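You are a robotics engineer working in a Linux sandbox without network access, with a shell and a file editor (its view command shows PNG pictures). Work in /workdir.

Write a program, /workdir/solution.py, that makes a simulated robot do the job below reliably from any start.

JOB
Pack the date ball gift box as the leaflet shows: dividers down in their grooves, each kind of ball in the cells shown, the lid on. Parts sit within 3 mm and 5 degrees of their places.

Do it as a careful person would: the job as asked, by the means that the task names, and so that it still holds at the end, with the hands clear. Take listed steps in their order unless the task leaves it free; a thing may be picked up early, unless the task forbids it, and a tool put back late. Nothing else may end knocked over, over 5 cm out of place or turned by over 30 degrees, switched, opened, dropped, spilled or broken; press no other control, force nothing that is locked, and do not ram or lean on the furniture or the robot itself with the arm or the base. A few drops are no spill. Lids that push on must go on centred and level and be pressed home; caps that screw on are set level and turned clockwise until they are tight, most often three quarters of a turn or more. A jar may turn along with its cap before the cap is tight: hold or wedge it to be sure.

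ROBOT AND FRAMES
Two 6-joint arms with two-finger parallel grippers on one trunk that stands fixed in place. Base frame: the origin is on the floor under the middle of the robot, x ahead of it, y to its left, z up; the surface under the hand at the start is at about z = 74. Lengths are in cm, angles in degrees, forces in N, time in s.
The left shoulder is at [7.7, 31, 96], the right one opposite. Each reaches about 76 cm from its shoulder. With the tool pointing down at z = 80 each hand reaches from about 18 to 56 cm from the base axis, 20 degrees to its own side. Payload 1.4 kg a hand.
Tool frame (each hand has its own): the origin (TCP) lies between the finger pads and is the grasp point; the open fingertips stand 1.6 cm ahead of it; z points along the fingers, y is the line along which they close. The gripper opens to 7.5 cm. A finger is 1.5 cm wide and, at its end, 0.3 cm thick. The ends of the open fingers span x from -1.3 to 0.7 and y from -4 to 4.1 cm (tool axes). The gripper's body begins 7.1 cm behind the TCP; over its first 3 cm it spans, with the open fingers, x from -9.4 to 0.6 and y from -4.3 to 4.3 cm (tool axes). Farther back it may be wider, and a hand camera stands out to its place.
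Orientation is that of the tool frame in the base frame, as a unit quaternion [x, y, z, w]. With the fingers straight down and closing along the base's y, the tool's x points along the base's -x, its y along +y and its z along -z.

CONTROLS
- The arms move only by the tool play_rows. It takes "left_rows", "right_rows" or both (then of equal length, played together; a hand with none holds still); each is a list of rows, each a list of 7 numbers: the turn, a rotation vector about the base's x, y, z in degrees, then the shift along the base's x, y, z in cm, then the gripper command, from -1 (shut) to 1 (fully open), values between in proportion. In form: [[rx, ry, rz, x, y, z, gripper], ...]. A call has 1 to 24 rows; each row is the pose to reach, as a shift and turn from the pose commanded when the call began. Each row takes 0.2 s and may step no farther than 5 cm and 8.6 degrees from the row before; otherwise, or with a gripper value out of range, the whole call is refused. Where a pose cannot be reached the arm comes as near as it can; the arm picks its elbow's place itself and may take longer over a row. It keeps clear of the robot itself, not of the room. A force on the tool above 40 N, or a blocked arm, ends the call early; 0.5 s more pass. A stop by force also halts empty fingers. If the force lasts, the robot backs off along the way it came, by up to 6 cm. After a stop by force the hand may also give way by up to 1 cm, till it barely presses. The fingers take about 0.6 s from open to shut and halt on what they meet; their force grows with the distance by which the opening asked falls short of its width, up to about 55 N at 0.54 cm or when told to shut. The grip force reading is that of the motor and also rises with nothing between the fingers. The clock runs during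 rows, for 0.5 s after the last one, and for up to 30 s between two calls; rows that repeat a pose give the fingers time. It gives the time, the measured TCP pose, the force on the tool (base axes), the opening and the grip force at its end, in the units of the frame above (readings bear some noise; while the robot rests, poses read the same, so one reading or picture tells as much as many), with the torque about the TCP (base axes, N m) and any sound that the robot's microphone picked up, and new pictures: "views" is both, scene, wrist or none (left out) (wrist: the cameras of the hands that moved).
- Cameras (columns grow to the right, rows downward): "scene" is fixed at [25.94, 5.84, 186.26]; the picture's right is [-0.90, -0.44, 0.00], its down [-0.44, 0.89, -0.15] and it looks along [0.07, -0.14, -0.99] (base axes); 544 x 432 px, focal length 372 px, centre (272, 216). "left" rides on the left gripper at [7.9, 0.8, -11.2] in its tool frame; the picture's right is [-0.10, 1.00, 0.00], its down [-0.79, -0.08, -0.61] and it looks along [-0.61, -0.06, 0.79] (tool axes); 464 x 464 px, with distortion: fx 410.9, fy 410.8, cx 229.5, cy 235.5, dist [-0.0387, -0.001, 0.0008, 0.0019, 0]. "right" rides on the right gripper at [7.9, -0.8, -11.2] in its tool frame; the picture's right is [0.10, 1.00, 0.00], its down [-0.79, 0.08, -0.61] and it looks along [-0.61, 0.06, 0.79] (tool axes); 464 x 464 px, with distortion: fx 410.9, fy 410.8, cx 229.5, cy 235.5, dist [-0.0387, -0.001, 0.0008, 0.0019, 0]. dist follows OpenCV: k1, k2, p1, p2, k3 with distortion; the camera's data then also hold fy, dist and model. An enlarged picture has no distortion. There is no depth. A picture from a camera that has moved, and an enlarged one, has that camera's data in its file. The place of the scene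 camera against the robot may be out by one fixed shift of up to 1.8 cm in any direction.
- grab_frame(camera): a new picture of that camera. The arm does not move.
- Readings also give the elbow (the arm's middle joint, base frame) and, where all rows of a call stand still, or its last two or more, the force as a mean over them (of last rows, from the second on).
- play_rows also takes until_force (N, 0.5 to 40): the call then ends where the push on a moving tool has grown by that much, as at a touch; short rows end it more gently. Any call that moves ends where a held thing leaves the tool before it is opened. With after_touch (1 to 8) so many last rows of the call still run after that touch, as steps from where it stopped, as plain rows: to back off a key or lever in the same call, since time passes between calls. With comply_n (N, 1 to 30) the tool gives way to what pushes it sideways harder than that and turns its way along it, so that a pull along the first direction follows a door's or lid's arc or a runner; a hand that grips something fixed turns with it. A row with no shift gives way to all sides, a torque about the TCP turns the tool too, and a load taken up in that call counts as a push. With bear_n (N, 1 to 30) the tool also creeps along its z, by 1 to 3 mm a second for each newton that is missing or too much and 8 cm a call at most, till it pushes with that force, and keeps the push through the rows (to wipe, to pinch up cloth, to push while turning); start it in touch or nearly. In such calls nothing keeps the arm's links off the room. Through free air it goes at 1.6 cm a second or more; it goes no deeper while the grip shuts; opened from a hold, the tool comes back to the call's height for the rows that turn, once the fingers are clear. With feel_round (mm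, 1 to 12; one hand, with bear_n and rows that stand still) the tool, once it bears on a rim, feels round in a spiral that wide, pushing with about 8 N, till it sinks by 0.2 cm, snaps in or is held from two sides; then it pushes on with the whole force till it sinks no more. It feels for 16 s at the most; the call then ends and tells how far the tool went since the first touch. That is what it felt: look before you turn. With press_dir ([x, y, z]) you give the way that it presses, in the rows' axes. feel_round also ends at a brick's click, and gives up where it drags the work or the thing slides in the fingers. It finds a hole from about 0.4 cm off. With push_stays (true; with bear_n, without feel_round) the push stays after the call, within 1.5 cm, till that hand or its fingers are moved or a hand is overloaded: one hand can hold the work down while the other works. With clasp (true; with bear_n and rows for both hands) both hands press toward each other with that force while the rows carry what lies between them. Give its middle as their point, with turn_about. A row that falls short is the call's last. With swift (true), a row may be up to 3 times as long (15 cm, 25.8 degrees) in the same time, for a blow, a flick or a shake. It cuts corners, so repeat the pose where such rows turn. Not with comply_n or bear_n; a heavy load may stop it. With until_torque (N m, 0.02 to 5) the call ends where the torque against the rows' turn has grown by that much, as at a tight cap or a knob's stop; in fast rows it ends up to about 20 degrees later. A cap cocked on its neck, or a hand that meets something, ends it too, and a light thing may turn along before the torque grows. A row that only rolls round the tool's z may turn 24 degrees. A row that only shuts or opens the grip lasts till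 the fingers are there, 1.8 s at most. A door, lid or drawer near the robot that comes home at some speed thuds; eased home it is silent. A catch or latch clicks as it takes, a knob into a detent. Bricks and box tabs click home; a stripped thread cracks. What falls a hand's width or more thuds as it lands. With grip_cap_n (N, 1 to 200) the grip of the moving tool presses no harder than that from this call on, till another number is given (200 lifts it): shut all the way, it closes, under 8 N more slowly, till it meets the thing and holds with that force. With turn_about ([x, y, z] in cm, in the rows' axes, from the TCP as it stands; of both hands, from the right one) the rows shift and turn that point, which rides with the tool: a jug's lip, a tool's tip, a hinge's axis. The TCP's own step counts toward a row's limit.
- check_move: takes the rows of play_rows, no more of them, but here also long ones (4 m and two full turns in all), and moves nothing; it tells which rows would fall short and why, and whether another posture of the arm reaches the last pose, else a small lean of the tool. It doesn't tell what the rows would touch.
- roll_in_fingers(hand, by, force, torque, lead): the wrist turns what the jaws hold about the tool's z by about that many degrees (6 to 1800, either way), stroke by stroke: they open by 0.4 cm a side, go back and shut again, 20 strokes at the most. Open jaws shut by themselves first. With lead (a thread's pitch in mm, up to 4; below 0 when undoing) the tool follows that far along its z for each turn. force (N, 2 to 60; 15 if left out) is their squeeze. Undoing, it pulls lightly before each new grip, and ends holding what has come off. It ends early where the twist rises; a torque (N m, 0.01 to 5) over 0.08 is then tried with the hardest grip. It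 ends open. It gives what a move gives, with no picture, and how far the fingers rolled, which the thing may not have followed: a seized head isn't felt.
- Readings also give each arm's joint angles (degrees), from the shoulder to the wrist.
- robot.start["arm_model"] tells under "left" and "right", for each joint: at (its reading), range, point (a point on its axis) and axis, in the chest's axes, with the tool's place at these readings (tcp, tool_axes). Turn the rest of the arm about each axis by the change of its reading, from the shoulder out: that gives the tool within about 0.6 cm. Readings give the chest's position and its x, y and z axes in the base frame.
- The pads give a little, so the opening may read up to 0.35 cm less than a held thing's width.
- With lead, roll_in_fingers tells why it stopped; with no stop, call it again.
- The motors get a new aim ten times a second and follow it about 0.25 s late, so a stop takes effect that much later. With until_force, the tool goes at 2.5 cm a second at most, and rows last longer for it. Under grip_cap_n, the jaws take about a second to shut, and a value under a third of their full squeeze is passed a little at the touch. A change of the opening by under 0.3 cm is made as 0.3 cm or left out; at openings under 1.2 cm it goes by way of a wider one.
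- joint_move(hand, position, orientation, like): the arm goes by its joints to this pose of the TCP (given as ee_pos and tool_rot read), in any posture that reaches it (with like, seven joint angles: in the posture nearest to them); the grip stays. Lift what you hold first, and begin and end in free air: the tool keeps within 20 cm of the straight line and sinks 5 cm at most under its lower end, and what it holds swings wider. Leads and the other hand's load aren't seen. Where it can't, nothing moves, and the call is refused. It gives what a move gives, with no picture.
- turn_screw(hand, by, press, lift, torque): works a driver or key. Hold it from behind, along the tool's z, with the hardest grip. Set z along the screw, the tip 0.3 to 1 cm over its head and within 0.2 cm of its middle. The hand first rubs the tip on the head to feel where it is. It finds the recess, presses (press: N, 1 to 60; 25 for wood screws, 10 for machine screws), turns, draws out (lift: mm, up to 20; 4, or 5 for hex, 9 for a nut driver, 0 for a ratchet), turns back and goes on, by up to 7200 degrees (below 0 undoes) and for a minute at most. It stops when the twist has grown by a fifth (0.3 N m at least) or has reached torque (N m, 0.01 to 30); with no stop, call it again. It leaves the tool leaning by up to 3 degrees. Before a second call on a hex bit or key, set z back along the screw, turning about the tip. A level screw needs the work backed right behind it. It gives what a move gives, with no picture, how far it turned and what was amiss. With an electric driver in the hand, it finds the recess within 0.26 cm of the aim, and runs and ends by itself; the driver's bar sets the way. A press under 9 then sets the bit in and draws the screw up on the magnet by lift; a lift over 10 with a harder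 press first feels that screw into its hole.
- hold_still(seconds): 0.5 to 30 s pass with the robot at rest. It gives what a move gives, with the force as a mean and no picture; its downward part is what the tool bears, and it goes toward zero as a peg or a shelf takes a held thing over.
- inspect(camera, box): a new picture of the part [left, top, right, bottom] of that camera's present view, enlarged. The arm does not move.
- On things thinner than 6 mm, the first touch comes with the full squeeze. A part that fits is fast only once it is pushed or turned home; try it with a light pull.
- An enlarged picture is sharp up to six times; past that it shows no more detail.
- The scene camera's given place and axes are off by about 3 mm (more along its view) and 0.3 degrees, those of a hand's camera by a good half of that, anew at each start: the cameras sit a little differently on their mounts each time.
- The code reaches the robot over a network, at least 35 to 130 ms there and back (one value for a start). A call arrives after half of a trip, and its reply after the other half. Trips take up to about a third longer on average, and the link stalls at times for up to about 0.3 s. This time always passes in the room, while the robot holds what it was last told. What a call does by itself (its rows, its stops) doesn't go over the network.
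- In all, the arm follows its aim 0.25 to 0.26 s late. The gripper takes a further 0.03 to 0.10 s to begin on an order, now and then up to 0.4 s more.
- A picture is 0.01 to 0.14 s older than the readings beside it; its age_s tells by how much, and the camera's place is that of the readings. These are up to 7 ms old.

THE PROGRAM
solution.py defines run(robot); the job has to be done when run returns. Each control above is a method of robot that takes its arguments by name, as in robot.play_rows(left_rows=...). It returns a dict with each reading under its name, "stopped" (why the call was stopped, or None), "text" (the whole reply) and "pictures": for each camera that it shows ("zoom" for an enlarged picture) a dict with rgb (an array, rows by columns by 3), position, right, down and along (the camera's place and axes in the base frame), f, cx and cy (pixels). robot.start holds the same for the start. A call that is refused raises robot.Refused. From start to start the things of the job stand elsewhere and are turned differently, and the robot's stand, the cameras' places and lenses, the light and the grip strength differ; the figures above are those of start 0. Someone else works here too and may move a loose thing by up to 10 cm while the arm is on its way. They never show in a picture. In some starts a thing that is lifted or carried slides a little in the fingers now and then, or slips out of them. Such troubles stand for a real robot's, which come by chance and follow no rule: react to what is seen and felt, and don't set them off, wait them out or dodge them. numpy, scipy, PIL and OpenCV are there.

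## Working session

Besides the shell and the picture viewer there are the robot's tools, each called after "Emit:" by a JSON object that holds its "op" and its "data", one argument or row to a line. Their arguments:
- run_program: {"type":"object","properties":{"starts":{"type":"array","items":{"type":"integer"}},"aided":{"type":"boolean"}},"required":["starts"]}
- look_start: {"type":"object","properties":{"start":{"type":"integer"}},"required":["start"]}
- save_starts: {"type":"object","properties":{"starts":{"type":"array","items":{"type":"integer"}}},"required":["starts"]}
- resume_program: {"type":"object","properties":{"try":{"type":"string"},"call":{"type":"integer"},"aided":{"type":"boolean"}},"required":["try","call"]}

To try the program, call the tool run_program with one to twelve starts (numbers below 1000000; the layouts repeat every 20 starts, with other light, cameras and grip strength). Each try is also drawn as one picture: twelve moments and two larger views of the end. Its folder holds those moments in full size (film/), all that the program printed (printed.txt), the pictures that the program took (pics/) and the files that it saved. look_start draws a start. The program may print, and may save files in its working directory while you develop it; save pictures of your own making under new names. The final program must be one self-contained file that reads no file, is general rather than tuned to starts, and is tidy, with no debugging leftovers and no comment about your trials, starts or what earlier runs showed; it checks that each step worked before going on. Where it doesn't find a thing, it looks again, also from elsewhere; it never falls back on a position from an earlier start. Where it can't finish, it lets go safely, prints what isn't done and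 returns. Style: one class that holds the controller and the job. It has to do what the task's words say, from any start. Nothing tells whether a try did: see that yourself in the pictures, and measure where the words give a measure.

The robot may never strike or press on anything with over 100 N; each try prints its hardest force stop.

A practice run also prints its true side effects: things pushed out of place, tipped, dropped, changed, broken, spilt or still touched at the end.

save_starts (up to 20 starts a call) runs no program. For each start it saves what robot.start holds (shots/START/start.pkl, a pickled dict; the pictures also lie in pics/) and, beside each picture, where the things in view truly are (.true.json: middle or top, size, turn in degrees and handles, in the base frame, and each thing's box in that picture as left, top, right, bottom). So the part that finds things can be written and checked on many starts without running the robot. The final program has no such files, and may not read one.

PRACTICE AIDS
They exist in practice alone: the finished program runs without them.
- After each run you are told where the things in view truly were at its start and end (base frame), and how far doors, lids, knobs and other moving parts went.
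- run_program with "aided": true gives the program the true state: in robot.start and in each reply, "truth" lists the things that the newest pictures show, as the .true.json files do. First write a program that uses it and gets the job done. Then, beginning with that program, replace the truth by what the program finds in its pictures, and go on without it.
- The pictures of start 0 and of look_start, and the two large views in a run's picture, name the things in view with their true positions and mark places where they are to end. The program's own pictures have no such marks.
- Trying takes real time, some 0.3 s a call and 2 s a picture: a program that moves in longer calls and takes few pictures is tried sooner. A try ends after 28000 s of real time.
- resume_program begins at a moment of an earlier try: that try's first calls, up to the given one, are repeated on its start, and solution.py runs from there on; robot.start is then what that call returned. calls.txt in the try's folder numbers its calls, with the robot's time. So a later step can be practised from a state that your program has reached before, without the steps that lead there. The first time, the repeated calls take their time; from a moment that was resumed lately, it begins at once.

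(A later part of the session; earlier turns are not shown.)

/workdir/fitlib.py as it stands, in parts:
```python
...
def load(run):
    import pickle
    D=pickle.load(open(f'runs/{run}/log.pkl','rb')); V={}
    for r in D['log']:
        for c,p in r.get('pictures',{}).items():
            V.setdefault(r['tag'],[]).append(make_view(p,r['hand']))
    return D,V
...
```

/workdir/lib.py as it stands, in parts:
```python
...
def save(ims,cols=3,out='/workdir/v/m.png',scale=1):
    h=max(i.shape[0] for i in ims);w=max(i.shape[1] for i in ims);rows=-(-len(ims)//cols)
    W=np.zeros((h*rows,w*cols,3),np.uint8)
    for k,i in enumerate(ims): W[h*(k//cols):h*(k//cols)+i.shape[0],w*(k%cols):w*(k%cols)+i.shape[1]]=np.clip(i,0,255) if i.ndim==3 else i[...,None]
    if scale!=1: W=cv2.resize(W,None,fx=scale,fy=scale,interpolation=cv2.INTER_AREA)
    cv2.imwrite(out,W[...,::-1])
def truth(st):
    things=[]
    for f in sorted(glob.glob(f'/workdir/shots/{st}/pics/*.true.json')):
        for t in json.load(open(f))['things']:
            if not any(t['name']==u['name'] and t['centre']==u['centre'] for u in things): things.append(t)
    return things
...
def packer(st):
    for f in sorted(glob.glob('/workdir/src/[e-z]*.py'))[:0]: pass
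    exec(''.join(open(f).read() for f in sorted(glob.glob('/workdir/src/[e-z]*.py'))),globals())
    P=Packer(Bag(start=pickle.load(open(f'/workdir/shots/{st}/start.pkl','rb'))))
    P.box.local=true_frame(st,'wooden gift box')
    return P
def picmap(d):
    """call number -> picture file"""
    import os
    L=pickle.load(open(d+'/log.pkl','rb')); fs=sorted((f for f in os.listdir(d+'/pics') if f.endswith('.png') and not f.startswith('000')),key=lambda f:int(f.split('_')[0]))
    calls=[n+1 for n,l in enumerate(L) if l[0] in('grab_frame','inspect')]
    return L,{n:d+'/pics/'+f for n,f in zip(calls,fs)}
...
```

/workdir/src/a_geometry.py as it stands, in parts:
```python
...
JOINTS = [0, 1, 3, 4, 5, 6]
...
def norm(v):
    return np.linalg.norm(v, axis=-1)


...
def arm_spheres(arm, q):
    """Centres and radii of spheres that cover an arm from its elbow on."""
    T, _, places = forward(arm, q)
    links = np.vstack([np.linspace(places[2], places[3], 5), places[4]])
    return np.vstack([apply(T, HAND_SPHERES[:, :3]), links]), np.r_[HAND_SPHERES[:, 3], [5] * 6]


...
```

View /workdir/v/m.png

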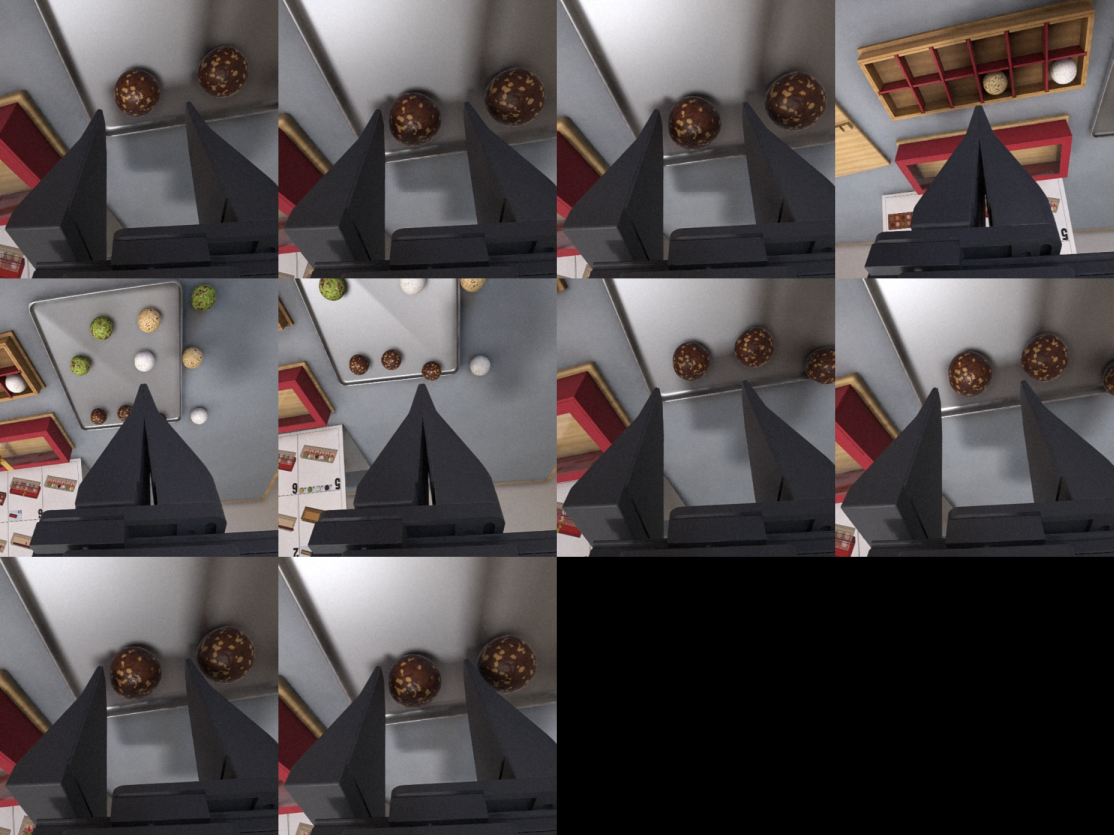

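```bash
cd /workdir && cat > an43.py <<'E'
exec(open('/workdir/lib.py').read())
import re
rows=[]
for d in sorted(glob.glob('/workdir/runs/03[0-9]*')+glob.glob('/workdir/runs/02[5-9]*')):
    try: L=pickle.load(open(d+'/log.pkl','rb'))
    except: continue
    for n,(name,kw,r) in enumerate(L):
        if kw.get('grip_cap_n')==1.5:
            a=[k for k in kw if k.endswith('_rows')][0][:-5]
            p=np.array(r[a+'_ee_pos'])
            if p[2]>79 and abs(p[1]+5)<17 and p[1]<8: continue
            w=r[a+'_grip_width']; ws=[]
            for name2,kw2,r2 in L[n+1:n+14]:
                if a+'_rows' in kw2:
                    if kw2[a+'_rows'][0][6]>-1: break
                    ws.append(r2[a+'_grip_width'])
            rows.append((d[-11:],n+1,a[0],w,min(ws) if ws else -1,p))
W=np.array([r[3] for r in rows]); M_=np.array([r[4] for r in rows])
print(len(rows))
for lo,hi in ((0,2.8),(2.8,2.9),(2.9,3.0),(3.0,3.05),(3.05,3.1),(3.1,3.15),(3.15,3.2),(3.2,3.25),(3.25,3.3),(3.3,4)):
    s=(W>=lo)&(W<hi); print(lo,hi,s.sum(),'lost',(s&(M_<2.8)&(M_>=0)).sum())
for r in rows:
    if r[3]<3.06 or 0<=r[4]<r[3]-0.1: print(r)
E
python3 an43.py; python3 - <<'E'
import json,glob
S=set()
for f in glob.glob('/workdir/shots/*/pics/*scene.true.json'):
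    for t in json.load(open(f))['things']:
        if 'ball' in t['name']: S.add((t['name'][:6],tuple(t['size'])))
print(sorted(S))
E
```

```text
425
0 2.8 67 lost 46
2.8 2.9 9 lost 2
2.9 3.0 27 lost 6
3.0 3.05 66 lost 0
3.05 3.1 32 lost 1
3.1 3.15 41 lost 2
3.15 3.2 17 lost 0
3.2 3.25 73 lost 0
3.25 3.3 86 lost 1
3.3 4 7 lost 2
('/026_start3', 597, 'l', 3.01, 3.1, array([47.83, 20.56, 77.48]))
('/026_start3', 651, 'l', 1.74, -1, array([31.27, 33.52, 82.8 ]))
('/026_start3', 861, 'l', 1.74, -1, array([30.96, 26.89, 83.05]))
('/026_start3', 882, 'l', 1.74, -1, array([30.7 , 27.1 , 82.69]))
('/026_start3', 905, 'l', 1.74, -1, array([31.61, 26.98, 83.31]))
('/026_start3', 925, 'l', 1.86, -1, array([31.32, 27.12, 83.19]))
('/026_start3', 947, 'l', 1.55, -1, array([31.48, 26.95, 83.17]))
('/026_start3', 968, 'l', 1.46, -1, array([30.59, 27.13, 82.87]))
('/026_start6', 327, 'l', 3.0, 3.07, array([50.75, 36.08, 76.52]))
('/028_start6', 57, 'l', 2.97, 3.0, array([38.46, 36.39, 77.34]))
('/028_start6', 67, 'l', 3.0, 3.0, array([38.27, 36.24, 77.53]))
('/028_start6', 72, 'l', 3.0, 3.0, array([38.54, 36.18, 76.78]))
('/028_start6', 82, 'l', 3.04, 3.04, array([38.28, 36.17, 77.02]))
('/028_start6', 92, 'l', 2.97, 2.97, array([38.56, 36.29, 77.66]))
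('/028_start6', 97, 'l', 3.04, 3.04, array([38.65, 36.3 , 76.95]))
('/028_start6', 112, 'l', 2.97, 2.97, array([38.56, 36.15, 77.67]))
('/028_start6', 117, 'l', 2.97, 2.97, array([38.58, 36.05, 77.59]))
('/028_start6', 132, 'l', 2.94, 2.94, array([38.52, 36.24, 77.75]))
('/028_start6', 142, 'l', 3.0, 3.0, array([38.65, 36.32, 76.83]))
('/028_start6', 147, 'l', 3.0, 3.0, array([38.09, 36.23, 77.01]))
('/028_start6', 157, 'l', 2.9, 2.97, array([38.33, 36.12, 76.88]))
('/028_start6', 162, 'l', 2.97, 2.97, array([38.22, 36.23, 77.49]))
('/028_start6', 167, 'l', 2.97, 2.97, array([38.53, 36.3 , 77.45]))
('/028_start6', 172, 'l', 3.0, 3.0, array([38.16, 36.15, 77.24]))
('/028_start6', 182, 'l', 3.0, 3.0, array([38.08, 36.3 , 77.58]))
('/028_start6', 197, 'l', 2.97, 2.97, array([35.  , 35.25, 77.11]))
('/028_start6', 202, 'l', 3.04, 3.04, array([37.67, 35.5 , 77.04]))
('/028_start6', 207, 'l', 3.0, 3.0, array([38.41, 36.16, 77.31]))
('/028_start6', 212, 'l', 2.97, 2.97, array([38.49, 36.29, 77.69]))
('/028_start6', 217, 'l', 3.04, 3.04, array([38.83, 36.4 , 77.55]))
('/028_start6', 227, 'l', 3.0, 3.0, array([38.05, 36.1 , 77.69]))
('/028_start6', 232, 'l', 3.0, 3.0, array([38.31, 36.23, 77.41]))
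('/028_start6', 237, 'l', 3.0, 3.0, array([38.3 , 36.11, 77.15]))
('/028_start6', 247, 'l', 3.1, 0.0, array([38.41, 36.29, 77.75]))
('/028_start6', 252, 'l', 3.0, 3.0, array([38.77, 34.58, 77.38]))
('/028_start6', 262, 'l', 3.04, 3.04, array([38.21, 35.88, 77.65]))
('/028_start6', 277, 'l', 3.04, 3.04, array([38.23, 36.08, 77.45]))
('/028_start6', 292, 'l', 3.04, 3.04, array([38.14, 36.32, 77.65]))
('/028_start6', 297, 'l', 3.04, 3.04, array([38.68, 36.4 , 76.79]))
('/028_start6', 302, 'l', 3.04, 3.04, array([38.31, 36.12, 77.22]))
('/028_start6', 307, 'l', 3.04, 3.04, array([38.44, 36.07, 77.17]))
('/028_start6', 312, 'l', 3.04, 3.04, array([38.39, 36.09, 77.73]))
('/028_start6', 322, 'l', 3.04, 3.04, array([38.01, 36.02, 77.86]))
('/028_start6', 327, 'l', 3.04, 3.04, array([38.35, 36.15, 77.49]))
('/028_start6', 342, 'l', 3.04, 3.04, array([38.17, 36.11, 77.49]))
('/028_start6', 357, 'l', 2.97, 2.97, array([40.06, 37.18, 77.56]))
('/028_start6', 362, 'l', 3.04, 3.04, array([38.54, 34.31, 76.72]))
('/028_start6', 367, 'l', 3.04, 3.04, array([37.91, 35.95, 77.35]))
('/028_start6', 377, 'l', 3.04, 3.04, array([37.91, 36.  , 76.16]))
('/028_start6', 414, 'l', 2.94, 3.0, array([37.36, 35.71, 76.87]))
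('/028_start6', 419, 'l', 3.0, 3.0, array([37.41, 35.83, 76.26]))
('/028_start6', 424, 'l', 3.0, 3.0, array([38.09, 35.97, 76.4 ]))
('/028_start6', 429, 'l', 3.0, 3.0, array([37.78, 35.86, 75.95]))
('/028_start6', 434, 'l', 3.0, 3.0, array([38.02, 35.98, 75.98]))
('/028_start6', 439, 'l', 3.0, 3.0, array([37.47, 35.86, 76.59]))
('/028_start6', 454, 'l', 3.0, 3.0, array([37.84, 35.74, 76.76]))
('/028_start6', 474, 'l', 3.04, 3.04, array([38.2 , 35.93, 76.03]))
('/028_start6', 484, 'l', 3.0, 3.0, array([37.93, 36.06, 76.57]))
('/028_start6', 489, 'l', 3.0, 3.04, array([37.72, 36.07, 75.93]))
('/028_start6', 504, 'l', 2.9, 3.04, array([38.12, 35.96, 75.9 ]))
('/028_start6', 509, 'l', 3.04, 3.04, array([37.95, 35.84, 75.99]))
('/028_start6', 514, 'l', 3.04, 3.04, array([38.06, 35.88, 75.98]))
('/028_start6', 534, 'l', 3.04, 3.04, array([37.67, 35.76, 76.72]))
('/028_start6', 549, 'l', 3.04, 3.04, array([37.16, 35.62, 76.61]))
('/028_start6', 559, 'l', 2.87, 2.97, array([37.58, 35.78, 76.45]))
('/028_start6', 564, 'l', 2.97, 2.97, array([38.14, 35.92, 76.05]))
('/028_start6', 574, 'l', 3.0, 3.0, array([37.9 , 35.77, 76.72]))
('/028_start6', 579, 'l', 3.0, 3.0, array([37.82, 35.84, 76.87]))
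('/028_start6', 594, 'l', 3.04, 3.04, array([37.63, 35.94, 76.87]))
('/028_start6', 599, 'l', 3.0, 3.0, array([37.98, 35.89, 76.38]))
('/028_start6', 609, 'l', 3.0, 3.0, array([37.44, 35.72, 76.45]))
('/028_start6', 619, 'l', 2.97, 3.0, array([38.39, 35.92, 76.12]))
('/028_start6', 624, 'l', 3.0, 3.0, array([37.71, 35.84, 75.93]))
('/028_start6', 634, 'l', 3.04, 3.04, array([37.92, 36.03, 76.41]))
('/028_start6', 639, 'l', 3.0, 3.04, array([37.64, 35.92, 76.38]))
('/028_start6', 649, 'l', 3.0, 3.0, array([37.75, 35.8 , 76.36]))
('/028_start6', 654, 'l', 3.04, 3.04, array([37.42, 36.02, 76.42]))
('/028_start6', 659, 'l', 3.04, 3.04, array([37.6 , 36.11, 76.16]))
('/028_start6', 664, 'l', 3.04, 3.04, array([37.79, 35.99, 76.39]))
('/028_start6', 669, 'l', 3.04, 3.04, array([37.83, 35.79, 76.25]))
('/028_start6', 694, 'l', 3.04, 3.04, array([37.46, 35.77, 76.67]))
('/028_start6', 704, 'l', 3.0, 3.0, array([37.75, 35.7 , 76.71]))
('/028_start6', 709, 'l', 3.0, 3.0, array([37.9 , 35.78, 76.74]))
('/028_start6', 714, 'l', 3.04, 3.04, array([38.41, 35.92, 75.97]))
('/028_start6', 724, 'l', 2.97, 3.04, array([37.54, 35.82, 75.99]))
('/028_start6', 729, 'l', 3.04, 3.04, array([37.89, 35.84, 76.09]))
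('/030_start6', 22, 'l', 1.85, 0.0, array([39.54, 36.37, 78.89]))
('/030_start6', 27, 'l', 1.75, 0.0, array([39.53, 36.39, 78.89]))
('/030_start6', 32, 'l', 1.68, 0.0, array([39.31, 36.33, 79.06]))
('/030_start6', 37, 'l', 2.9, 1.12, array([39.06, 36.32, 78.27]))
('/030_start6', 42, 'l', 0.56, 0.0, array([39.5 , 36.37, 79.14]))
('/030_start6', 47, 'l', 1.39, 0.0, array([39.2 , 36.39, 79.1 ]))
('/030_start6', 52, 'l', 2.71, 2.71, array([39.37, 36.47, 78.41]))
('/030_start6', 59, 'l', 2.94, 2.94, array([38.09, 35.94, 78.17]))
('/030_start6', 66, 'l', 2.71, 1.42, array([38.16, 36.05, 78.39]))
('/030_start6', 71, 'l', 1.75, 0.0, array([37.98, 36.03, 78.94]))
('/030_start6', 76, 'l', 2.41, 0.0, array([37.96, 36.14, 78.82]))
('/030_start6', 81, 'l', 2.81, 2.81, array([37.95, 36.29, 78.19]))
('/030_start6', 88, 'l', 1.75, 0.0, array([38.22, 36.17, 78.93]))
('/030_start6', 93, 'l', 1.65, 0.0, array([38.31, 36.13, 78.94]))
('/030_start6', 98, 'l', 2.61, 1.06, array([38.05, 36.13, 78.53]))
('/030_start6', 103, 'l', 1.78, 0.0, array([38.28, 36.22, 78.88]))
('/030_start6', 108, 'l', 1.68, 0.0, array([38.31, 36.21, 79.21]))
('/030_start6', 113, 'l', 0.0, 0.0, array([38.17, 36.14, 79.17]))
('/030_start6', 118, 'l', 2.64, 1.68, array([38.19, 36.18, 78.51]))
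('/030_start6', 123, 'l', 2.77, 2.74, array([38.09, 36.31, 78.29]))
('/030_start6', 130, 'l', 2.71, 1.75, array([38.19, 36.14, 78.5 ]))
('/030_start6', 135, 'l', 1.88, 0.0, array([38.22, 36.14, 78.86]))
('/030_start6', 140, 'l', 1.65, 0.0, array([38.2 , 36.03, 79.04]))
('/030_start6', 145, 'l', 0.59, 0.0, array([38.35, 36.17, 79.21]))
('/030_start6', 150, 'l', 2.87, 1.88, array([38.21, 36.26, 78.29]))
('/030_start6', 155, 'l', 1.68, 0.0, array([37.84, 36.27, 79.05]))
('/030_start6', 160, 'l', 1.52, 0.0, array([38.27, 36.33, 78.93]))
('/030_start6', 165, 'l', 1.78, 0.0, array([38.22, 36.34, 78.88]))
('/030_start6', 170, 'l', 2.9, 1.65, array([38.13, 36.32, 78.23]))
('/030_start6', 175, 'l', 2.67, 1.35, array([37.98, 36.38, 78.38]))
('/030_start6', 192, 'l', 3.0, 3.0, array([37.9 , 35.4 , 77.66]))
('/030_start6', 199, 'l', 1.82, 0.0, array([37.87, 35.45, 78.45]))
('/030_start6', 204, 'l', 2.48, 0.79, array([37.9 , 35.41, 78.2 ]))
('/030_start6', 209, 'l', 1.78, 0.0, array([38.38, 35.53, 78.54]))
('/030_start6', 214, 'l', 2.61, 0.0, array([38.19, 35.43, 78.1 ]))
('/030_start6', 219, 'l', 2.71, 2.71, array([38.4 , 35.43, 78.09]))
('/030_start6', 226, 'l', 2.77, 0.1, array([37.89, 35.55, 77.94]))
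('/030_start6', 231, 'l', 2.74, 0.49, array([37.98, 35.46, 77.95]))
('/030_start6', 236, 'l', 2.48, 0.0, array([38.1 , 35.29, 78.23]))
('/030_start6', 241, 'l', 2.57, 0.4, array([38.03, 35.24, 77.98]))
('/030_start6', 246, 'l', 1.65, 0.0, array([38.4 , 35.28, 78.62]))
('/030_start6', 251, 'l', 2.67, 0.0, array([38.15, 35.26, 78.11]))
('/030_start6', 256, 'l', 1.52, 0.1, array([38.37, 35.18, 78.61]))
('/030_start6', 261, 'l', 2.87, 0.0, array([38.39, 35.19, 77.9 ]))
('/030_start6', 266, 'l', 1.72, 0.0, array([38.44, 35.18, 78.45]))
('/030_start6', 271, 'l', 2.97, 0.0, array([38.8 , 35.21, 77.74]))
('/030_start6', 276, 'l', 2.71, 0.0, array([38.75, 35.04, 77.97]))
('/030_start6', 281, 'l', 3.0, 3.0, array([38.6 , 34.76, 77.46]))
('/030_start6', 288, 'l', 3.04, 3.04, array([37.8 , 35.48, 77.59]))
('/030_start6', 302, 'l', 2.71, 1.06, array([37.73, 35.55, 78.09]))
('/030_start6', 307, 'l', 2.94, 2.9, array([37.89, 35.54, 77.75]))
('/030_start6', 314, 'l', 1.75, 0.0, array([37.82, 35.58, 78.45]))
('/030_start6', 319, 'l', 2.48, 0.0, array([38.17, 35.68, 78.3 ]))
('/030_start6', 324, 'l', 2.74, 1.82, array([38.17, 35.45, 77.77]))
('/030_start6', 329, 'l', 1.82, 0.0, array([38.52, 35.42, 78.59]))
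('/030_start6', 334, 'l', 2.54, 0.89, array([38.34, 35.37, 78.14]))
('/030_start6', 339, 'l', 2.71, 1.65, array([38.42, 35.35, 77.99]))
('/030_start6', 344, 'l', 2.84, 2.84, array([38.59, 35.27, 77.78]))
('/030_start6', 351, 'l', 2.87, 2.87, array([38.07, 35.71, 77.72]))
('034_start22', 19, 'l', 2.68, -1, array([40.21, 11.78, 78.93]))
('034_start22', 52, 'l', 2.96, 2.96, array([35.14,  7.67, 78.85]))
('034_start22', 128, 'r', 3.12, 0.0, array([39.1 , -2.22, 78.55]))
('034_start22', 194, 'l', 2.72, -1, array([39.58, -1.89, 78.98]))
('034_start22', 222, 'r', 2.74, -1, array([34.09, -6.44, 78.83]))
('034_start22', 245, 'l', 3.08, 0.0, array([32.37, 18.44, 76.97]))
('036_start22', 20, 'l', 2.92, 0.0, array([35.25,  7.65, 78.9 ]))
('037_start22', 24, 'l', 2.88, 2.88, array([35.24,  7.73, 78.94]))
('037_start22', 45, 'l', 3.22, 3.08, array([41.91, 23.91, 77.66]))
('038_start40', 380, 'l', 3.04, 3.07, array([56.93, 12.13, 76.61]))
('038_start40', 592, 'l', 2.98, 3.01, array([56.45, 18.64, 76.65]))
('038_start40', 659, 'r', 0.68, -1, array([37.21, 12.16, 80.  ]))
('038_start40', 681, 'r', 0.0, -1, array([37.04, 12.08, 78.86]))
('038_start40', 725, 'r', 2.88, -1, array([ 40.09, -26.05,  78.77]))
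('038_start44', 323, 'r', 2.7, -1, array([41.56,  1.29, 78.82]))
('038_start44', 728, 'r', 2.78, -1, array([ 38.45, -21.7 ,  78.75]))
('038_start47', 351, 'l', 2.95, 0.0, array([48.27, 24.62, 77.77]))
('038_start47', 370, 'l', 2.92, 0.0, array([48.15, 25.24, 77.79]))
('038_start47', 415, 'l', 2.5, -1, array([38.71,  8.01, 79.27]))
('038_start47', 596, 'r', 2.71, -1, array([33.96,  9.08, 79.93]))
('038_start47', 798, 'r', 2.92, -1, array([35.5 , -9.96, 78.84]))
('038_start47', 811, 'l', 2.44, -1, array([50.67, 45.28, 77.15]))
('038_start48', 471, 'r', 2.69, -1, array([33.44, -6.01, 78.97]))
('038_start48', 686, 'l', 3.23, 3.06, array([43.72, 32.02, 77.16]))
('038_start50', 523, 'l', 3.25, 0.0, array([29.96, 32.38, 76.73]))
('038_start53', 530, 'l', 3.53, 0.0, array([52.74, 43.21, 76.69]))
('038_start53', 548, 'l', 3.53, 0.0, array([52.36, 43.53, 76.65]))
('038_start54', 284, 'l', 2.34, -1, array([38.88, 11.37, 79.18]))
('038_start54', 302, 'r', 2.81, -1, array([37.87, 11.43, 79.31]))
('038_start54', 502, 'r', 3.04, -1, array([33.41, 11.38, 79.25]))
('038_start54', 519, 'r', 2.73, -1, array([33.5 , 11.48, 79.41]))
('038_start54', 675, 'r', 2.78, -1, array([34.2 , -7.19, 78.8 ]))
[('coconu', (3.4, 3.3, 3.2)), ('pistac', (3.4, 3.3, 3.2)), ('plain ', (3.4, 3.3, 3.2)), ('sesame', (3.4, 3.3, 3.2))]
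```

```bash
cd /workdir && python3 - <<'E'
exec(open('/workdir/lib.py').read())
ims=[]
for st,c in ((53,530),(53,548),(50,523),(47,811),(40,659),(40,681)):
    L,M=picmap(f'/workdir/runs/038_start{st}')
    ns=[n for n in M if n<c][-3:]
    ims+=[cv2.imread(M[n])[...,::-1] for n in (ns[0],ns[-1])]
    t=L[c-1][2].get('truth') or []
    print(st,c,[(x['name'],x['centre'],x['size'],x['yaw']) for x in t if 'tray' in x['name']])
save(ims,4,scale=0.65)
print([ (t['name'],t['centre'],t['size'],t['yaw']) for t in truth(13) if 'tray' in t['name'] or 'board' in t['name']])
E
```

```text
53 530 []
53 548 []
50 523 []
47 811 []
40 659 []
40 681 []
[]
```

View /workdir/v/m.png

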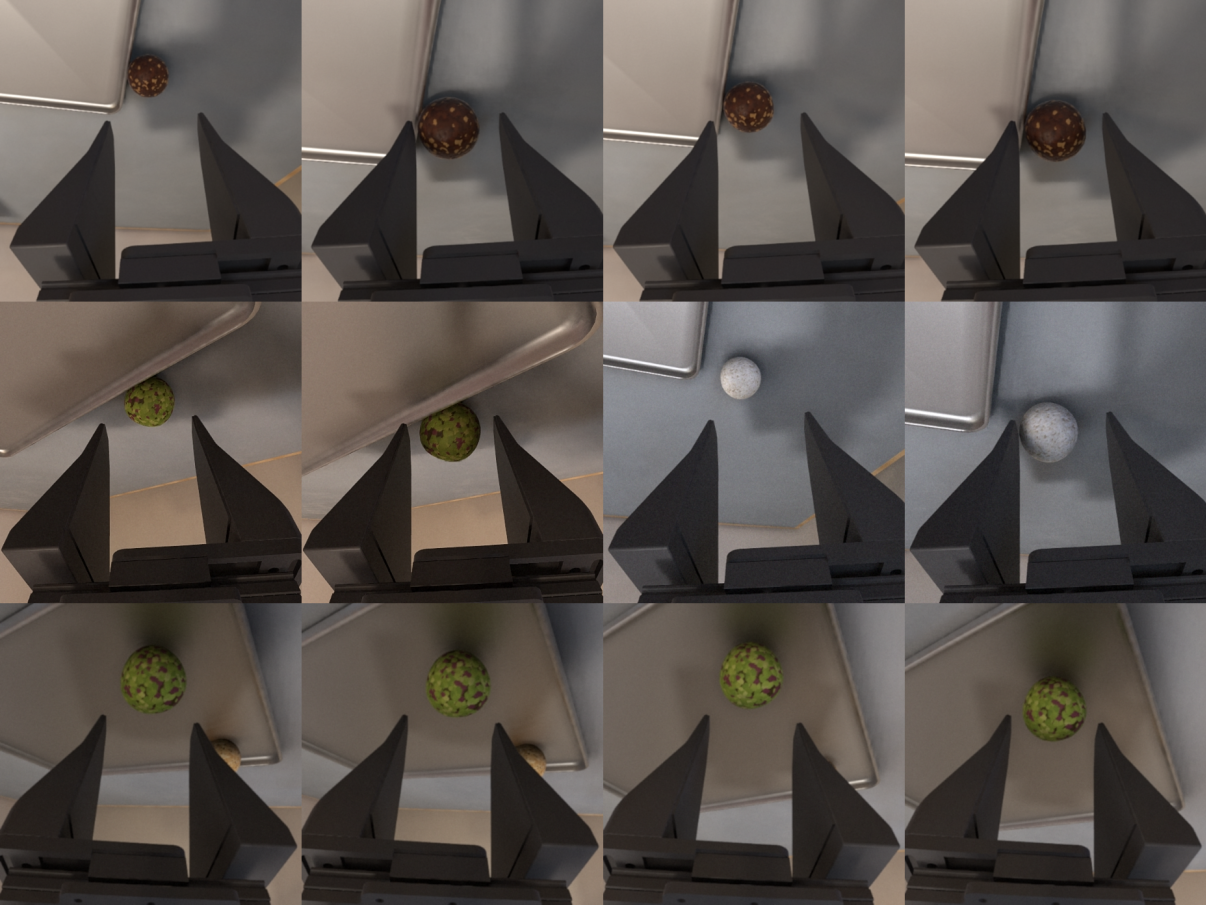

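```bash
cd /workdir && sed -n '866,880p;905,975p' runs/038_start40/dev.txt | grep -v fit | cut -c1-175; python3 - <<'E'
exec(open('/workdir/lib.py').read())
L,M=picmap('/workdir/runs/038_start40')
for n in list(range(648,661))+[680,683,684]:
    name,kw,r=L[n-1]
    if name=='play_rows': print(n,r.get('right_ee_pos'),r['right_ft_force'],r['right_joint angles'],r['right_elbow'])
print([(x['name'],x['centre']) for x in L[658][2]['truth'] if 'box' in x['name'] or 'pist' in x['name']])
E
```

```text
  l c615 dq[0.   0.65 0.   0.   0.   0.  ] err[ 0.03 -0.27  0.   -0.09  0.02 -0.01] xyz[ 0.05 -0.1   0.27] sd -0.5 1.17
  l c617 dq[-0.   -3.53 -4.    7.53 -0.   -0.  ] err[-0.07 -0.21 -0.3  -0.31 -0.11  0.  ] xyz[ 0.21 -0.23  0.43] sd -0.43 1.13
rests 0.7927376751303568 [-0.07 -0.11  0.1 ] true [-0.06 -0.07  0.  ]
== checkpoint 619
== place_ball 35 10
 !! 620 play_rows None ['left hand out of reach, approached as far as the arm can: row 6 (row 6: joint 3 at its end (1 is at the shoulder); short by 2.1 cm and 2.0 degrees)']
  l c620 dq[-96.51 -40.39  22.73  52.22   2.22 -43.11] err[ 96.22  45.48 -63.7  -15.28  -2.24  43.39] xyz[ 13.81 -68.14  -2.52] sd -0.43 1.13
take right sesame [35.36 22.32 75.85] 35
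 !! 621 play_rows None ['right hand out of reach, approached as far as the arm can: row 6 (row 6: the arm would meet the other arm; short by 1.6 cm and 0.0 degrees)']
  r c621 dq[ 77.15  37.2  -25.31 -49.02  33.87  94.32] err[-52.16 -45.89  40.93  22.63 -27.12 -56.42] xyz[  2.34 -38.15   8.31] sd -0.33 0.67
missed 622
  r c623 dq[-0.   -2.13 -8.45 10.58 -0.   -0.  ] err[0.37 0.19 2.11 0.63 1.03 0.25] xyz[-1.26 -0.26 -1.3 ] sd -0.33 0.67
took False width 4.9 force 3.0 in hand [35.36 22.32 75.85]
  r c624 dq[-52.65  12.6  -26.36  28.12  26.89  11.33] err[ 2.88 -4.85  0.84 -0.39 -2.41 -1.43] xyz[1.15 1.72 1.76] sd -0.33 0.67
took True width 3.25 force 2.1 in hand [-0.26  0.    0.87]
  r c641 dq[-2.89  5.03 -0.71  0.45  2.45  1.24] err[ 2.67 -4.67  0.72 -0.39 -2.54 -1.64] xyz[1.15 1.62 1.72] sd -0.33 0.67
  l c642 dq[20.44 -0.42  5.63 -6.1  -0.15 -0.76] err[ 0.36 -0.28  0.2  -0.37 -0.35 -0.04] xyz[-0.09 -0.33  0.08] sd -0.79 0.84
  l c643 dq[-0.36  2.06  0.61 -2.21  0.35  0.04] err[ 0.09  0.19  0.24 -0.4   0.34  0.17] xyz[-0.03  0.06 -0.21] sd -0.79 0.84
  l c645 dq[-0.   -5.01 -2.94  7.95 -0.   -0.  ] err[-0.09  0.2   0.28 -0.3  -0.1  -0.1 ] xyz[-0.06  0.08 -0.23] sd -0.83 0.88
== checkpoint 645
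== place_ball 28 11
  l c647 dq[-77.22 -25.59  -6.79  32.05  -0.38 -43.35] err[ 0.02 -0.54  1.08 -0.81  0.17 -0.05] xyz[-0.11 -0.04 -0.19] sd -0.65 0.99
take right pistachio [35.75 10.13 76.2 ] 28
  r c649 dq[ 94.22  25.22  10.9  -59.64   1.71  45.81] err[ 1.   -1.69 -0.05 -3.69  1.39 -3.41] xyz[1.01 1.54 1.87] sd -0.33 0.67
 pin [35.39 10.8  76.17] seen [-0.09 -0.15  0.18]
  r c651 dq[-0.07 10.51 -4.26 -0.74 -0.97  4.14] err[ 0.71 -1.5  -0.47 -3.66  0.94 -3.47] xyz[1.24 1.76 2.02] sd -0.33 0.67
 pin [35.39 10.76 76.24] seen [-0.09 -0.1   0.11] [-0.   -0.03  0.05]
  r c653 dq[-0.77  8.03 -3.28  0.95 -0.98  3.33] err[ 0.68 -1.61 -0.46 -3.    0.76 -3.36] xyz[1.11 1.68 2.03] sd -0.33 0.67
 pin [35.42 10.7  76.25] seen [-0.03  0.03  0.03] [ 0.01 -0.1   0.04]
  r c655 dq[-0.51  1.57  0.    4.07  0.    3.58] err[ 0.78 -1.6  -0.   -3.39  1.21 -3.56] xyz[1.06 1.53 1.83] sd -0.33 0.67
 pin [35.42 10.69 76.24] seen [ 0.01 -0.1   0.05] [-0.01 -0.02 -0.01]
  r c657 dq[-0.42  1.61  0.    3.54  0.    3.81] err[ 0.78 -1.56 -0.21 -3.02  1.25 -3.52] xyz[1.05 1.51 1.87] sd -0.33 0.67
 pin [35.42 10.69 76.24] seen [ 0.   -0.02 -0.01] [-0.03 -0.02  0.  ]
  r c661 dq[-0.   -4.7  -3.22  7.92 -0.   -0.  ] err[ 0.43  0.26 -1.02 -3.84  0.09 -3.6 ] xyz[0.99 1.65 1.34] sd -0.33 0.67
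took False width 4.8 force 0.2 in hand [35.42 10.69 76.24]
  r c663 dq[-100.52  -30.07    2.26   72.33   -4.22  -31.07] err[ 2.82 -4.58  0.6  -0.31 -2.57 -1.43] xyz[1.22 1.68 1.73] sd -0.33 0.67
  l c665 dq[ 98.72  35.24 -38.8  -11.44   7.72  72.51] err[-0.22  0.23 -0.54  1.11  0.09  0.09] xyz[0.01 0.35 0.03] sd -0.71 0.94
  l c667 dq[-31.42 -51.74  54.03   3.74  -4.68  -5.65] err[-0.48 -0.79  0.46  0.22 -0.25 -0.48] xyz[-0.25  0.28  0.11] sd -0.49 0.8
surveyed 2 [(3, 36, 10), (2, 35, 22)]
== checkpoint 668
== place_ball 14 11
  l c669 dq[-66.6   17.45 -15.8    6.9   -3.22 -66.37] err[ 0.29 -0.69  1.29 -0.94  0.26  0.51] xyz[-0.05 -0.18 -0.2 ] sd -0.27 0.94
take right pistachio [35.77 10.36 75.85] 14
  r c671 dq[ 94.39  41.11 -19.77 -30.85   2.08  45.41] err[ 0.59 -1.44 -1.22 -2.91  0.73 -3.3 ] xyz[1.27 1.71 1.89] sd -0.33 0.67
 pin [35.34 10.91 76.07] seen [-0.05 -0.1   0.18]
  r c673 dq[ 0.17  7.55 -0.07 -1.85 -0.56  4.02] err[ 0.81 -1.83 -1.   -3.29  0.62 -3.48] xyz[1.22 2.09 2.16] sd -0.33 0.67
 pin [35.36 10.88 76.2 ] seen [-0.07 -0.07  0.05] [ 0.   -0.03  0.1 ]
  r c675 dq[-0.94  6.74 -0.43 -0.09 -0.67  3.35] err[ 0.77 -2.01 -0.59 -2.64  0.62 -3.45] xyz[1.05 1.82 2.1 ] sd -0.33 0.67
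 pin [35.45 10.8  76.2 ] seen [-0.09  0.05  0.1 ] [ 0.11 -0.1  -0.01]
  r c677 dq[-0.71  2.17  0.    3.55  0.    3.53] err[ 0.8  -1.68 -0.69 -2.4   0.87 -3.48] xyz[1.   1.67 1.84] sd -0.33 0.67
 pin [35.47 10.78 76.19] seen [ 0.09 -0.08 -0.  ] [ 0.04 -0.04 -0.01]
  r c679 dq[-0.56  0.48  3.27  0.    0.    3.61] err[ 0.74 -0.61  0.03 -2.6   0.84 -3.72] xyz[0.67 1.11 0.63] sd -0.33 0.67
 pin [35.47 10.76 76.22] seen [ 0.05 -0.02 -0.05] [-0.01 -0.06  0.08]
  r c683 dq[-0.   -3.34 -4.41  7.75 -0.   -0.  ] err[ 0.26  0.12 -1.7  -2.8   0.01 -3.6 ] xyz[1.16 1.63 1.24] sd -0.33 0.67
took False width 4.77 force 0.0 in hand [35.47 10.76 76.22]
 !! 684 play_rows None ["right hand out of reach, approached as far as the arm can: row 5 (row 5: the arm can't take that pose from this posture; short by 1.0 cm and 0.0 degre
  r c684 dq[-100.19  -42.01   26.94   44.52   -3.13  -30.67] err[100.32  48.89 -70.64 -13.51   3.02  26.67] xyz[16.11 68.29 -0.62] sd -0.33 0.67
 !! 685 play_rows None ['left hand out of reach, approached as far as the arm can: row 11 (row 11: the arm would meet the other arm; short by 2.9 cm and 1.0 degrees)']
  l c685 dq[ 98.49  35.33 -38.83 -11.31   7.61  71.99] err[-45.32 -51.18  62.72  -2.55  -6.89 -28.2 ] xyz[-4.89 35.85  3.25] sd -0.27 0.94
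 !! 687 play_rows None ['left hand out of reach, approached as far as the arm can: row 2 (row 2: the arm would meet the other arm; short by 2.5 cm and 3.0 degrees)']
  l c687 dq[ 10.93   5.32 -14.96   9.17   0.38  17.49] err[-10.83  -5.36  14.57  -8.88  -0.42 -17.55] xyz[-0.89  6.27 -4.11] sd -0.27 0.94
surveyed 2 [(2, 35, 22), (3, 35, 10)]
== checkpoint 688
== place_ball 28 11
 !! 689 play_rows None ['left hand out of reach, approached as far as the arm can: row 1 (row 1: the arm would meet the other arm; short by 2.2 cm and 1.0 degrees)']
  l c689 dq[-56.17  21.5  -31.01  17.61  -2.42 -49.51] err[ 56.14 -21.51  30.61 -17.25   2.44  49.5 ] xyz[  3.19 -27.98  -3.26] sd -0.27 0.94
take right pistachio [35.36 10.01 75.85] 28
  r c690 dq[ -2.71 -29.42  86.21 -50.44  -4.1   17.7 ] err[ 0.19  0.75  0.35 -0.64 -0.49  0.1 ] xyz[-0.31  0.08 -0.65] sd -0.33 0.67
 pin [35.38 10.7  76.18] seen [-0.1  -0.15  0.15]
  r c692 dq[ 0.32  8.26 -5.78 -2.85  0.7   0.34] err[-0.02 -0.01 -0.21  0.18 -0.18 -0.04] xyz[0.01 0.08 0.1 ] sd -0.32 0.67
 pin [35.32 10.71 76.24] seen [-0.03 -0.16  0.09] [-0.04  0.01  0.04]
648 [34.25, 7.26, 86.05] [0.1, 0.2, 2.1] [53.0, 27.7, 0.0, 101.7, 16.7, 89.5, -4.5] [14.59, -18.6, 119.39]
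649 [34.28, 7.25, 85.95] [1.3, -0.5, 1.4] [53.0, 27.9, 0.0, 101.7, 16.6, 89.5, -4.5] [14.6, -18.51, 119.3]
651 [35.42, 9.84, 82.09] [-1.6, -3.2, 1.3] [53.7, 37.0, 0.0, 96.8, 12.2, 89.5, -3.7] [16.59, -15.6, 117.09]
653 [36.27, 11.03, 79.09] [-1.5, -2.8, 0.6] [53.7, 43.5, 0.0, 92.9, 10.1, 89.3, -3.6] [17.88, -13.79, 115.19]
655 [36.2, 10.81, 79.03] [-1.4, -1.3, -0.4] [54.0, 43.5, 0.0, 92.9, 10.7, 90.5, -3.5] [17.89, -13.69, 115.19]
657 [36.18, 10.8, 79.03] [-0.6, -2.3, 0.8] [54.4, 43.6, 0.0, 92.6, 11.1, 91.8, -3.1] [17.79, -13.61, 115.1]
659 [37.21, 12.16, 80.0] [0.6, 1.5, -1.7] [54.9, 43.5, 0.0, 92.2, 7.5, 92.7, -6.8] [17.61, -13.49, 115.21]
660 [38.06, 13.26, 80.79] [0.4, 0.2, -1.2] [55.3, 43.4, 0.0, 92.2, 3.9, 93.0, -10.6] [17.51, -13.43, 115.2]
683 [38.99, 14.77, 85.14] [0.4, -0.1, -3.2] [55.4, 50.9, 0.0, 63.3, 35.8, 92.0, -14.6] [18.8, -11.51, 112.6]
684 [40.23, 16.34, 99.36] [-1.4, -3.0, 0.0] [55.5, 57.8, 0.0, 19.6, 66.8, 91.9, -18.6] [19.8, -9.89, 110.09]
[('wooden gift box', [41.4, -14.5, 75.5]), ('pistachio ball', [35.8, 9.7, 76.0]), ('pistachio ball', [44.0, -16.6, 76.4])]
```

```bash
cd /workdir && python3 - <<'E'
exec(open('/workdir/lib.py').read())
L,M=picmap('/workdir/runs/038_start40')
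for n in (620,621,623):
    name,kw,r=L[n-1]
    print(n,'\n'.join(l[:260] for l in r['text'].split('\n') if not l.startswith('truth') and 'centre' not in l)[:1500]); print([k for k in r])
    rows=[v for k,v in kw.items() if k.endswith('_rows')][0]; print(len(rows),np.array(rows)[[0,1,4,5,-1]])
E
```

```text
620 t: 956.5
left_ee_pos: [39.31, -15.95, 97.71]
left_tool_rot: [0.454, 0.845, -0.141, 0.246]
left_ft_force: [3.7, -4.8, 0.3]
left_moment: [0.02, 0.02, 0.0]
left_grip_width: 3.5
left_finger_force: 0.0
left_joint angles: [53.5, 57.7, 0.0, 22.3, 67.2, 87.5, -2.2]
left_elbow: [20.48, 10.49, 110.1]
left hand out of reach, approached as far as the arm can: row 6 (row 6: joint 3 at its end (1 is at the shoulder); short by 2.1 cm and 2.0 degrees)
right_ee_pos: [36.14, -33.12, 94.1]
right_tool_rot: [-0.591, 0.746, 0.183, 0.247]
right_ft_force: [-1.2, 1.8, -0.4]
right_moment: [-0.07, 0.04, 0.01]
right_grip_width: 3.84
right_finger_force: 0.1
right_joint angles: [-17.6, 7.0, 0.0, 107.4, 67.4, 54.2, -95.0]
right_elbow: [11.0, -31.6, 122.21]
left joints allow a turn about the tool's z of: [10.0, -20.0]
chest position: [0.0, 0.01, 96.0]
chest axes: [[1.0, 0.0, 0.0], [0.0, 1.0, 0.0], [0.0, 0.0, 1.0]]
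['stopped', 'text', 't', 'left_ee_pos', 'left_tool_rot', 'left_ft_force', 'left_moment', 'left_grip_width', 'left_finger_force', 'left_joint angles', 'left_elbow', 'left hand out of reach, approached as far as the arm can', 'right_ee_pos', 'right_tool_rot', 'right_ft_force', 'right_moment', 'right_grip_width', 'right_finger_force', 'right_joint angles', 'right_elbow', "left joints allow a turn about the tool's z of", 'chest position', 'chest axes', 'truth']
24 [[ -0.33  -0.13  -0.02   0.01  -0.05   3.03  -0.05]
 [ -0.33  -0.13  -0.02  -0.04   0.02   5.81  -0.05]
 [  1.23   1.01  -0.01  -0.21   0.25  11.88  -0.05]
 [  0.16   1.57   2.49  -0.72   3.03  13.76  -0.05]
 [ 15.19  25.95  40.99 -11.16  54.87  13.9   -0.05]]
621 t: 958.2
left_ee_pos: [39.72, -14.01, 97.02]
left_tool_rot: [0.446, 0.858, -0.116, 0.227]
left_ft_force: [6.0, -1.3, 1.5]
left_moment: [-0.54, -0.03, -0.1]
left_grip_width: 3.47
left_finger_force: 0.1
left_joint angles: [52.4, 57.6, 0.0, 23.0, 70.0, 88.9, -2.3]
left_elbow: [20.81, 10.81, 110.2]
right_ee_pos: [35.34, -21.34, 91.44]
right_tool_rot: [-0.543, 0.788, 0.162, 0.239]
right_ft_force: [3.3, -7.7, 1.1]
right_moment: [0.78, 0.13, -0.13]
right_grip_width: 4.84
right_finger_force: 0.1
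right_joint angles: [7.3, -1.7, 0.0, 123.0, 41.0, 61.0, -57.1]
right_elbow: [7.19, -29.78, 122.39]
right hand out of reach, approached as far as the arm can: row 6 (row 6: the arm would meet the other arm; short by 1.6 cm and 0.0 degrees)
right joints allow a turn about the tool's z of: [190.0, 0.0]
chest position: [0.0, 0.01, 96.0]
chest axes: [[1.0, 0.0, 0.0], [0.0, 1.0, 0.0], [0.0, 0.0, 1.0]]
['stopped', 'text', 't', 'left_ee_pos', 'left_tool_rot', 'left_ft_force', 'left_moment', 'left_grip_width', 'left_finger_force', 'left_joint angles', 'left_elbow', 'right_ee_pos', 'right_tool_rot', 'right_ft_force', 'right_moment', 'right_grip_width', 'right_finger_force', 'right_joint angles', 'right_elbow', 'right hand out of reach, approached as far as the arm can', "right joints allow a turn about the tool's z of", 'chest position', 'chest axes', 'truth']
24 [[ -0.62  -0.47  -0.12   0.01  -0.19   0.1    0.28]
 [ -1.05  -0.62  -1.23  -0.29   2.72  -0.43   0.28]
 [ -0.56  -0.36  -4.02  -0.83  11.53  -2.     0.28]
 [ -0.39  -0.24  -4.94  -1.01  14.47  -2.51   0.28]
 [ -0.23   2.39 -15.8   -3.36  49.6  -11.55   0.28]]
623 t: 960.3
left_ee_pos: [40.1, -14.58, 98.94]
left_tool_rot: [0.442, 0.851, -0.13, 0.252]
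left_ft_force: [0.7, 3.1, 3.8]
left_mean force: [1.43, 2.68, 3.25]
left_moment: [-0.38, 0.08, 0.0]
left_grip_width: 3.5
left_finger_force: 0.2
left_joint angles: [52.4, 55.8, 0.0, 22.9, 68.3, 88.8, -2.1]
left_elbow: [20.58, 11.11, 110.8]
right_ee_pos: [34.07, -21.53, 94.69]
right_tool_rot: [-0.54, 0.797, 0.167, 0.213]
right_ft_force: [0.2, -4.8, -6.9]
right_mean force: [0.3, -5.05, -7.25]
right_moment: [0.4, 0.11, -0.2]
right_grip_width: 4.9
right_finger_force: 3.0
right_joint angles: [7.8, -3.7, 0.0, 116.6, 52.2, 62.0, -56.6]
right_elbow: [6.32, -30.0, 122.31]
right joints allow a turn about the tool's z of: [190.0, -60.0]
chest position: [0.0, 0.01, 96.0]
chest axes: [[1.0, 0.0, 0.0], [0.0, 1.0, 0.0], [0.0, 0.0, 1.0]]
['stopped', 'text', 't', 'left_ee_pos', 'left_tool_rot', 'left_ft_force', 'left_mean force', 'left_moment', 'left_grip_width', 'left_finger_force', 'left_joint angles', 'left_elbow', 'right_ee_pos', 'right_tool_rot', 'right_ft_force', 'right_mean force', 'right_moment', 'right_grip_width', 'right_finger_force', 'right_joint angles', 'right_elbow', "right joints allow a turn about the tool's z of", 'chest position', 'chest axes', 'truth']
7 [[ 0.32 -1.1  -0.22  0.12  0.14  2.91  0.28]
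 [ 0.32 -1.1  -0.22  0.1   0.13  4.03  0.28]
 [ 0.32 -1.1  -0.22  0.08  0.13  5.16  0.28]
 [ 0.32 -1.1  -0.22  0.08  0.13  5.16  0.28]
 [ 0.32 -1.1  -0.22  0.08  0.13  5.16  0.28]]
```

```bash
cd /workdir && cat > an44.py <<'E'
exec(open('/workdir/lib.py').read())
import re,collections
P=packer(13)
print(P.left.limits.T,P.right.limits.T)
for d in sorted(sum((glob.glob(f'/workdir/runs/{int(a):03d}*') for a in sys.argv[1:]),[])):
    try: L=pickle.load(open(d+'/log.pkl','rb'))
    except: continue
    last=None; me=999; mc=(99,0); out=[]
    for n,(name,kw,r) in enumerate(L):
        if name!='play_rows': continue
        a=[k for k in kw if k.endswith('_rows')][0][:-5]; o='left' if a=='right' else 'right'
        me=min(me,r[a+'_joint angles'][3])
        (p,ra),(q,rb)=(arm_spheres(arm,np.array(r[arm.name+'_joint angles'])[JOINTS]) for arm in P.arms)
        mc=min(mc,(round((norm(p[:,None]-q)-ra[:,None]-rb).min(),1),n+1))
        if last and norm(np.array(r[o+'_ee_pos'])-last[o+'_ee_pos'])>0.8: out.append(f'{n+1}:{o} pushed {norm(np.array(r[o+"_ee_pos"])-last[o+"_ee_pos"]):.1f}')
        m=re.search(r'\(row \d+: ([^;(]*).*short by ([\d.]+)',r['text'])
        if m: out.append(f'{n+1}:{a[0]} {m[1][-16:]} {m[2]} at {np.round(r[a+"_ee_pos"]).astype(int)}')
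        last=r
    print(d[-11:],'elbow',me,'gap',mc,out[:9])
E
python3 an44.py 31 32 38
```

```text
[[-148.  -88.    2.  -88.    2. -118.]
 [ 173.  118.  175.   88.  178.  118.]] [[-148.  -88.    2.  -88.    2. -118.]
 [ 173.  118.  175.   88.  178.  118.]]
031_start20 elbow 48.5 gap (np.float64(5.2), 1190) []
031_start21 elbow 47.0 gap (np.float64(6.0), 64) ["275:l the robot's body 1.2 at [15 31 96]", "276:l the robot's body 1.9 at [18 31 96]"]
031_start22 elbow 23.7 gap (np.float64(6.7), 419) []
031_start25 elbow 43.2 gap (np.float64(5.5), 87) []
032_start22 elbow 27.1 gap (np.float64(3.3), 15) []
038_start40 elbow 19.6 gap (np.float64(-2.1), 621) ['620:l nt 3 at its end  2.1 at [ 39 -16  98]', '621:left pushed 2.1', '621:r et the other arm 1.6 at [ 35 -21  91]', '623:left pushed 2.0', '624:left pushed 1.4', '684:r rom this posture 1.0 at [40 16 99]', '685:right pushed 0.9', '685:l et the other arm 2.9 at [29 26 97]', '687:l et the other arm 2.5 at [29 26 97]']
038_start44 elbow 28.4 gap (np.float64(5.5), 128) []
038_start47 elbow 39.2 gap (np.float64(5.0), 871) ["708:l the robot's body 0.4 at [26 22 93]"]
038_start48 elbow 50.1 gap (np.float64(5.4), 830) ["16:r the robot's body 0.4 at [ 12 -32  99]", "17:r the robot's body 2.5 at [ 14 -32  98]", "35:l the robot's body 3.1 at [21 24 96]", "637:r the robot's body 2.6 at [ 18 -23  98]", "638:r the robot's body 1.6 at [ 20 -20  98]", "688:r the robot's body 0.4 at [ 20 -20  97]", "807:l the robot's body 1.3 at [25 19 93]"]
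038_start50 elbow 57.6 gap (np.float64(5.5), 147) []
038_start52 elbow 28.4 gap (np.float64(5.5), 50) ["326:l the robot's body 2.1 at [17 28 97]", "327:l the robot's body 1.9 at [19 29 96]"]
038_start53 elbow 33.3 gap (np.float64(6.1), 657) []
038_start54 elbow 35.5 gap (np.float64(5.5), 756) []
```

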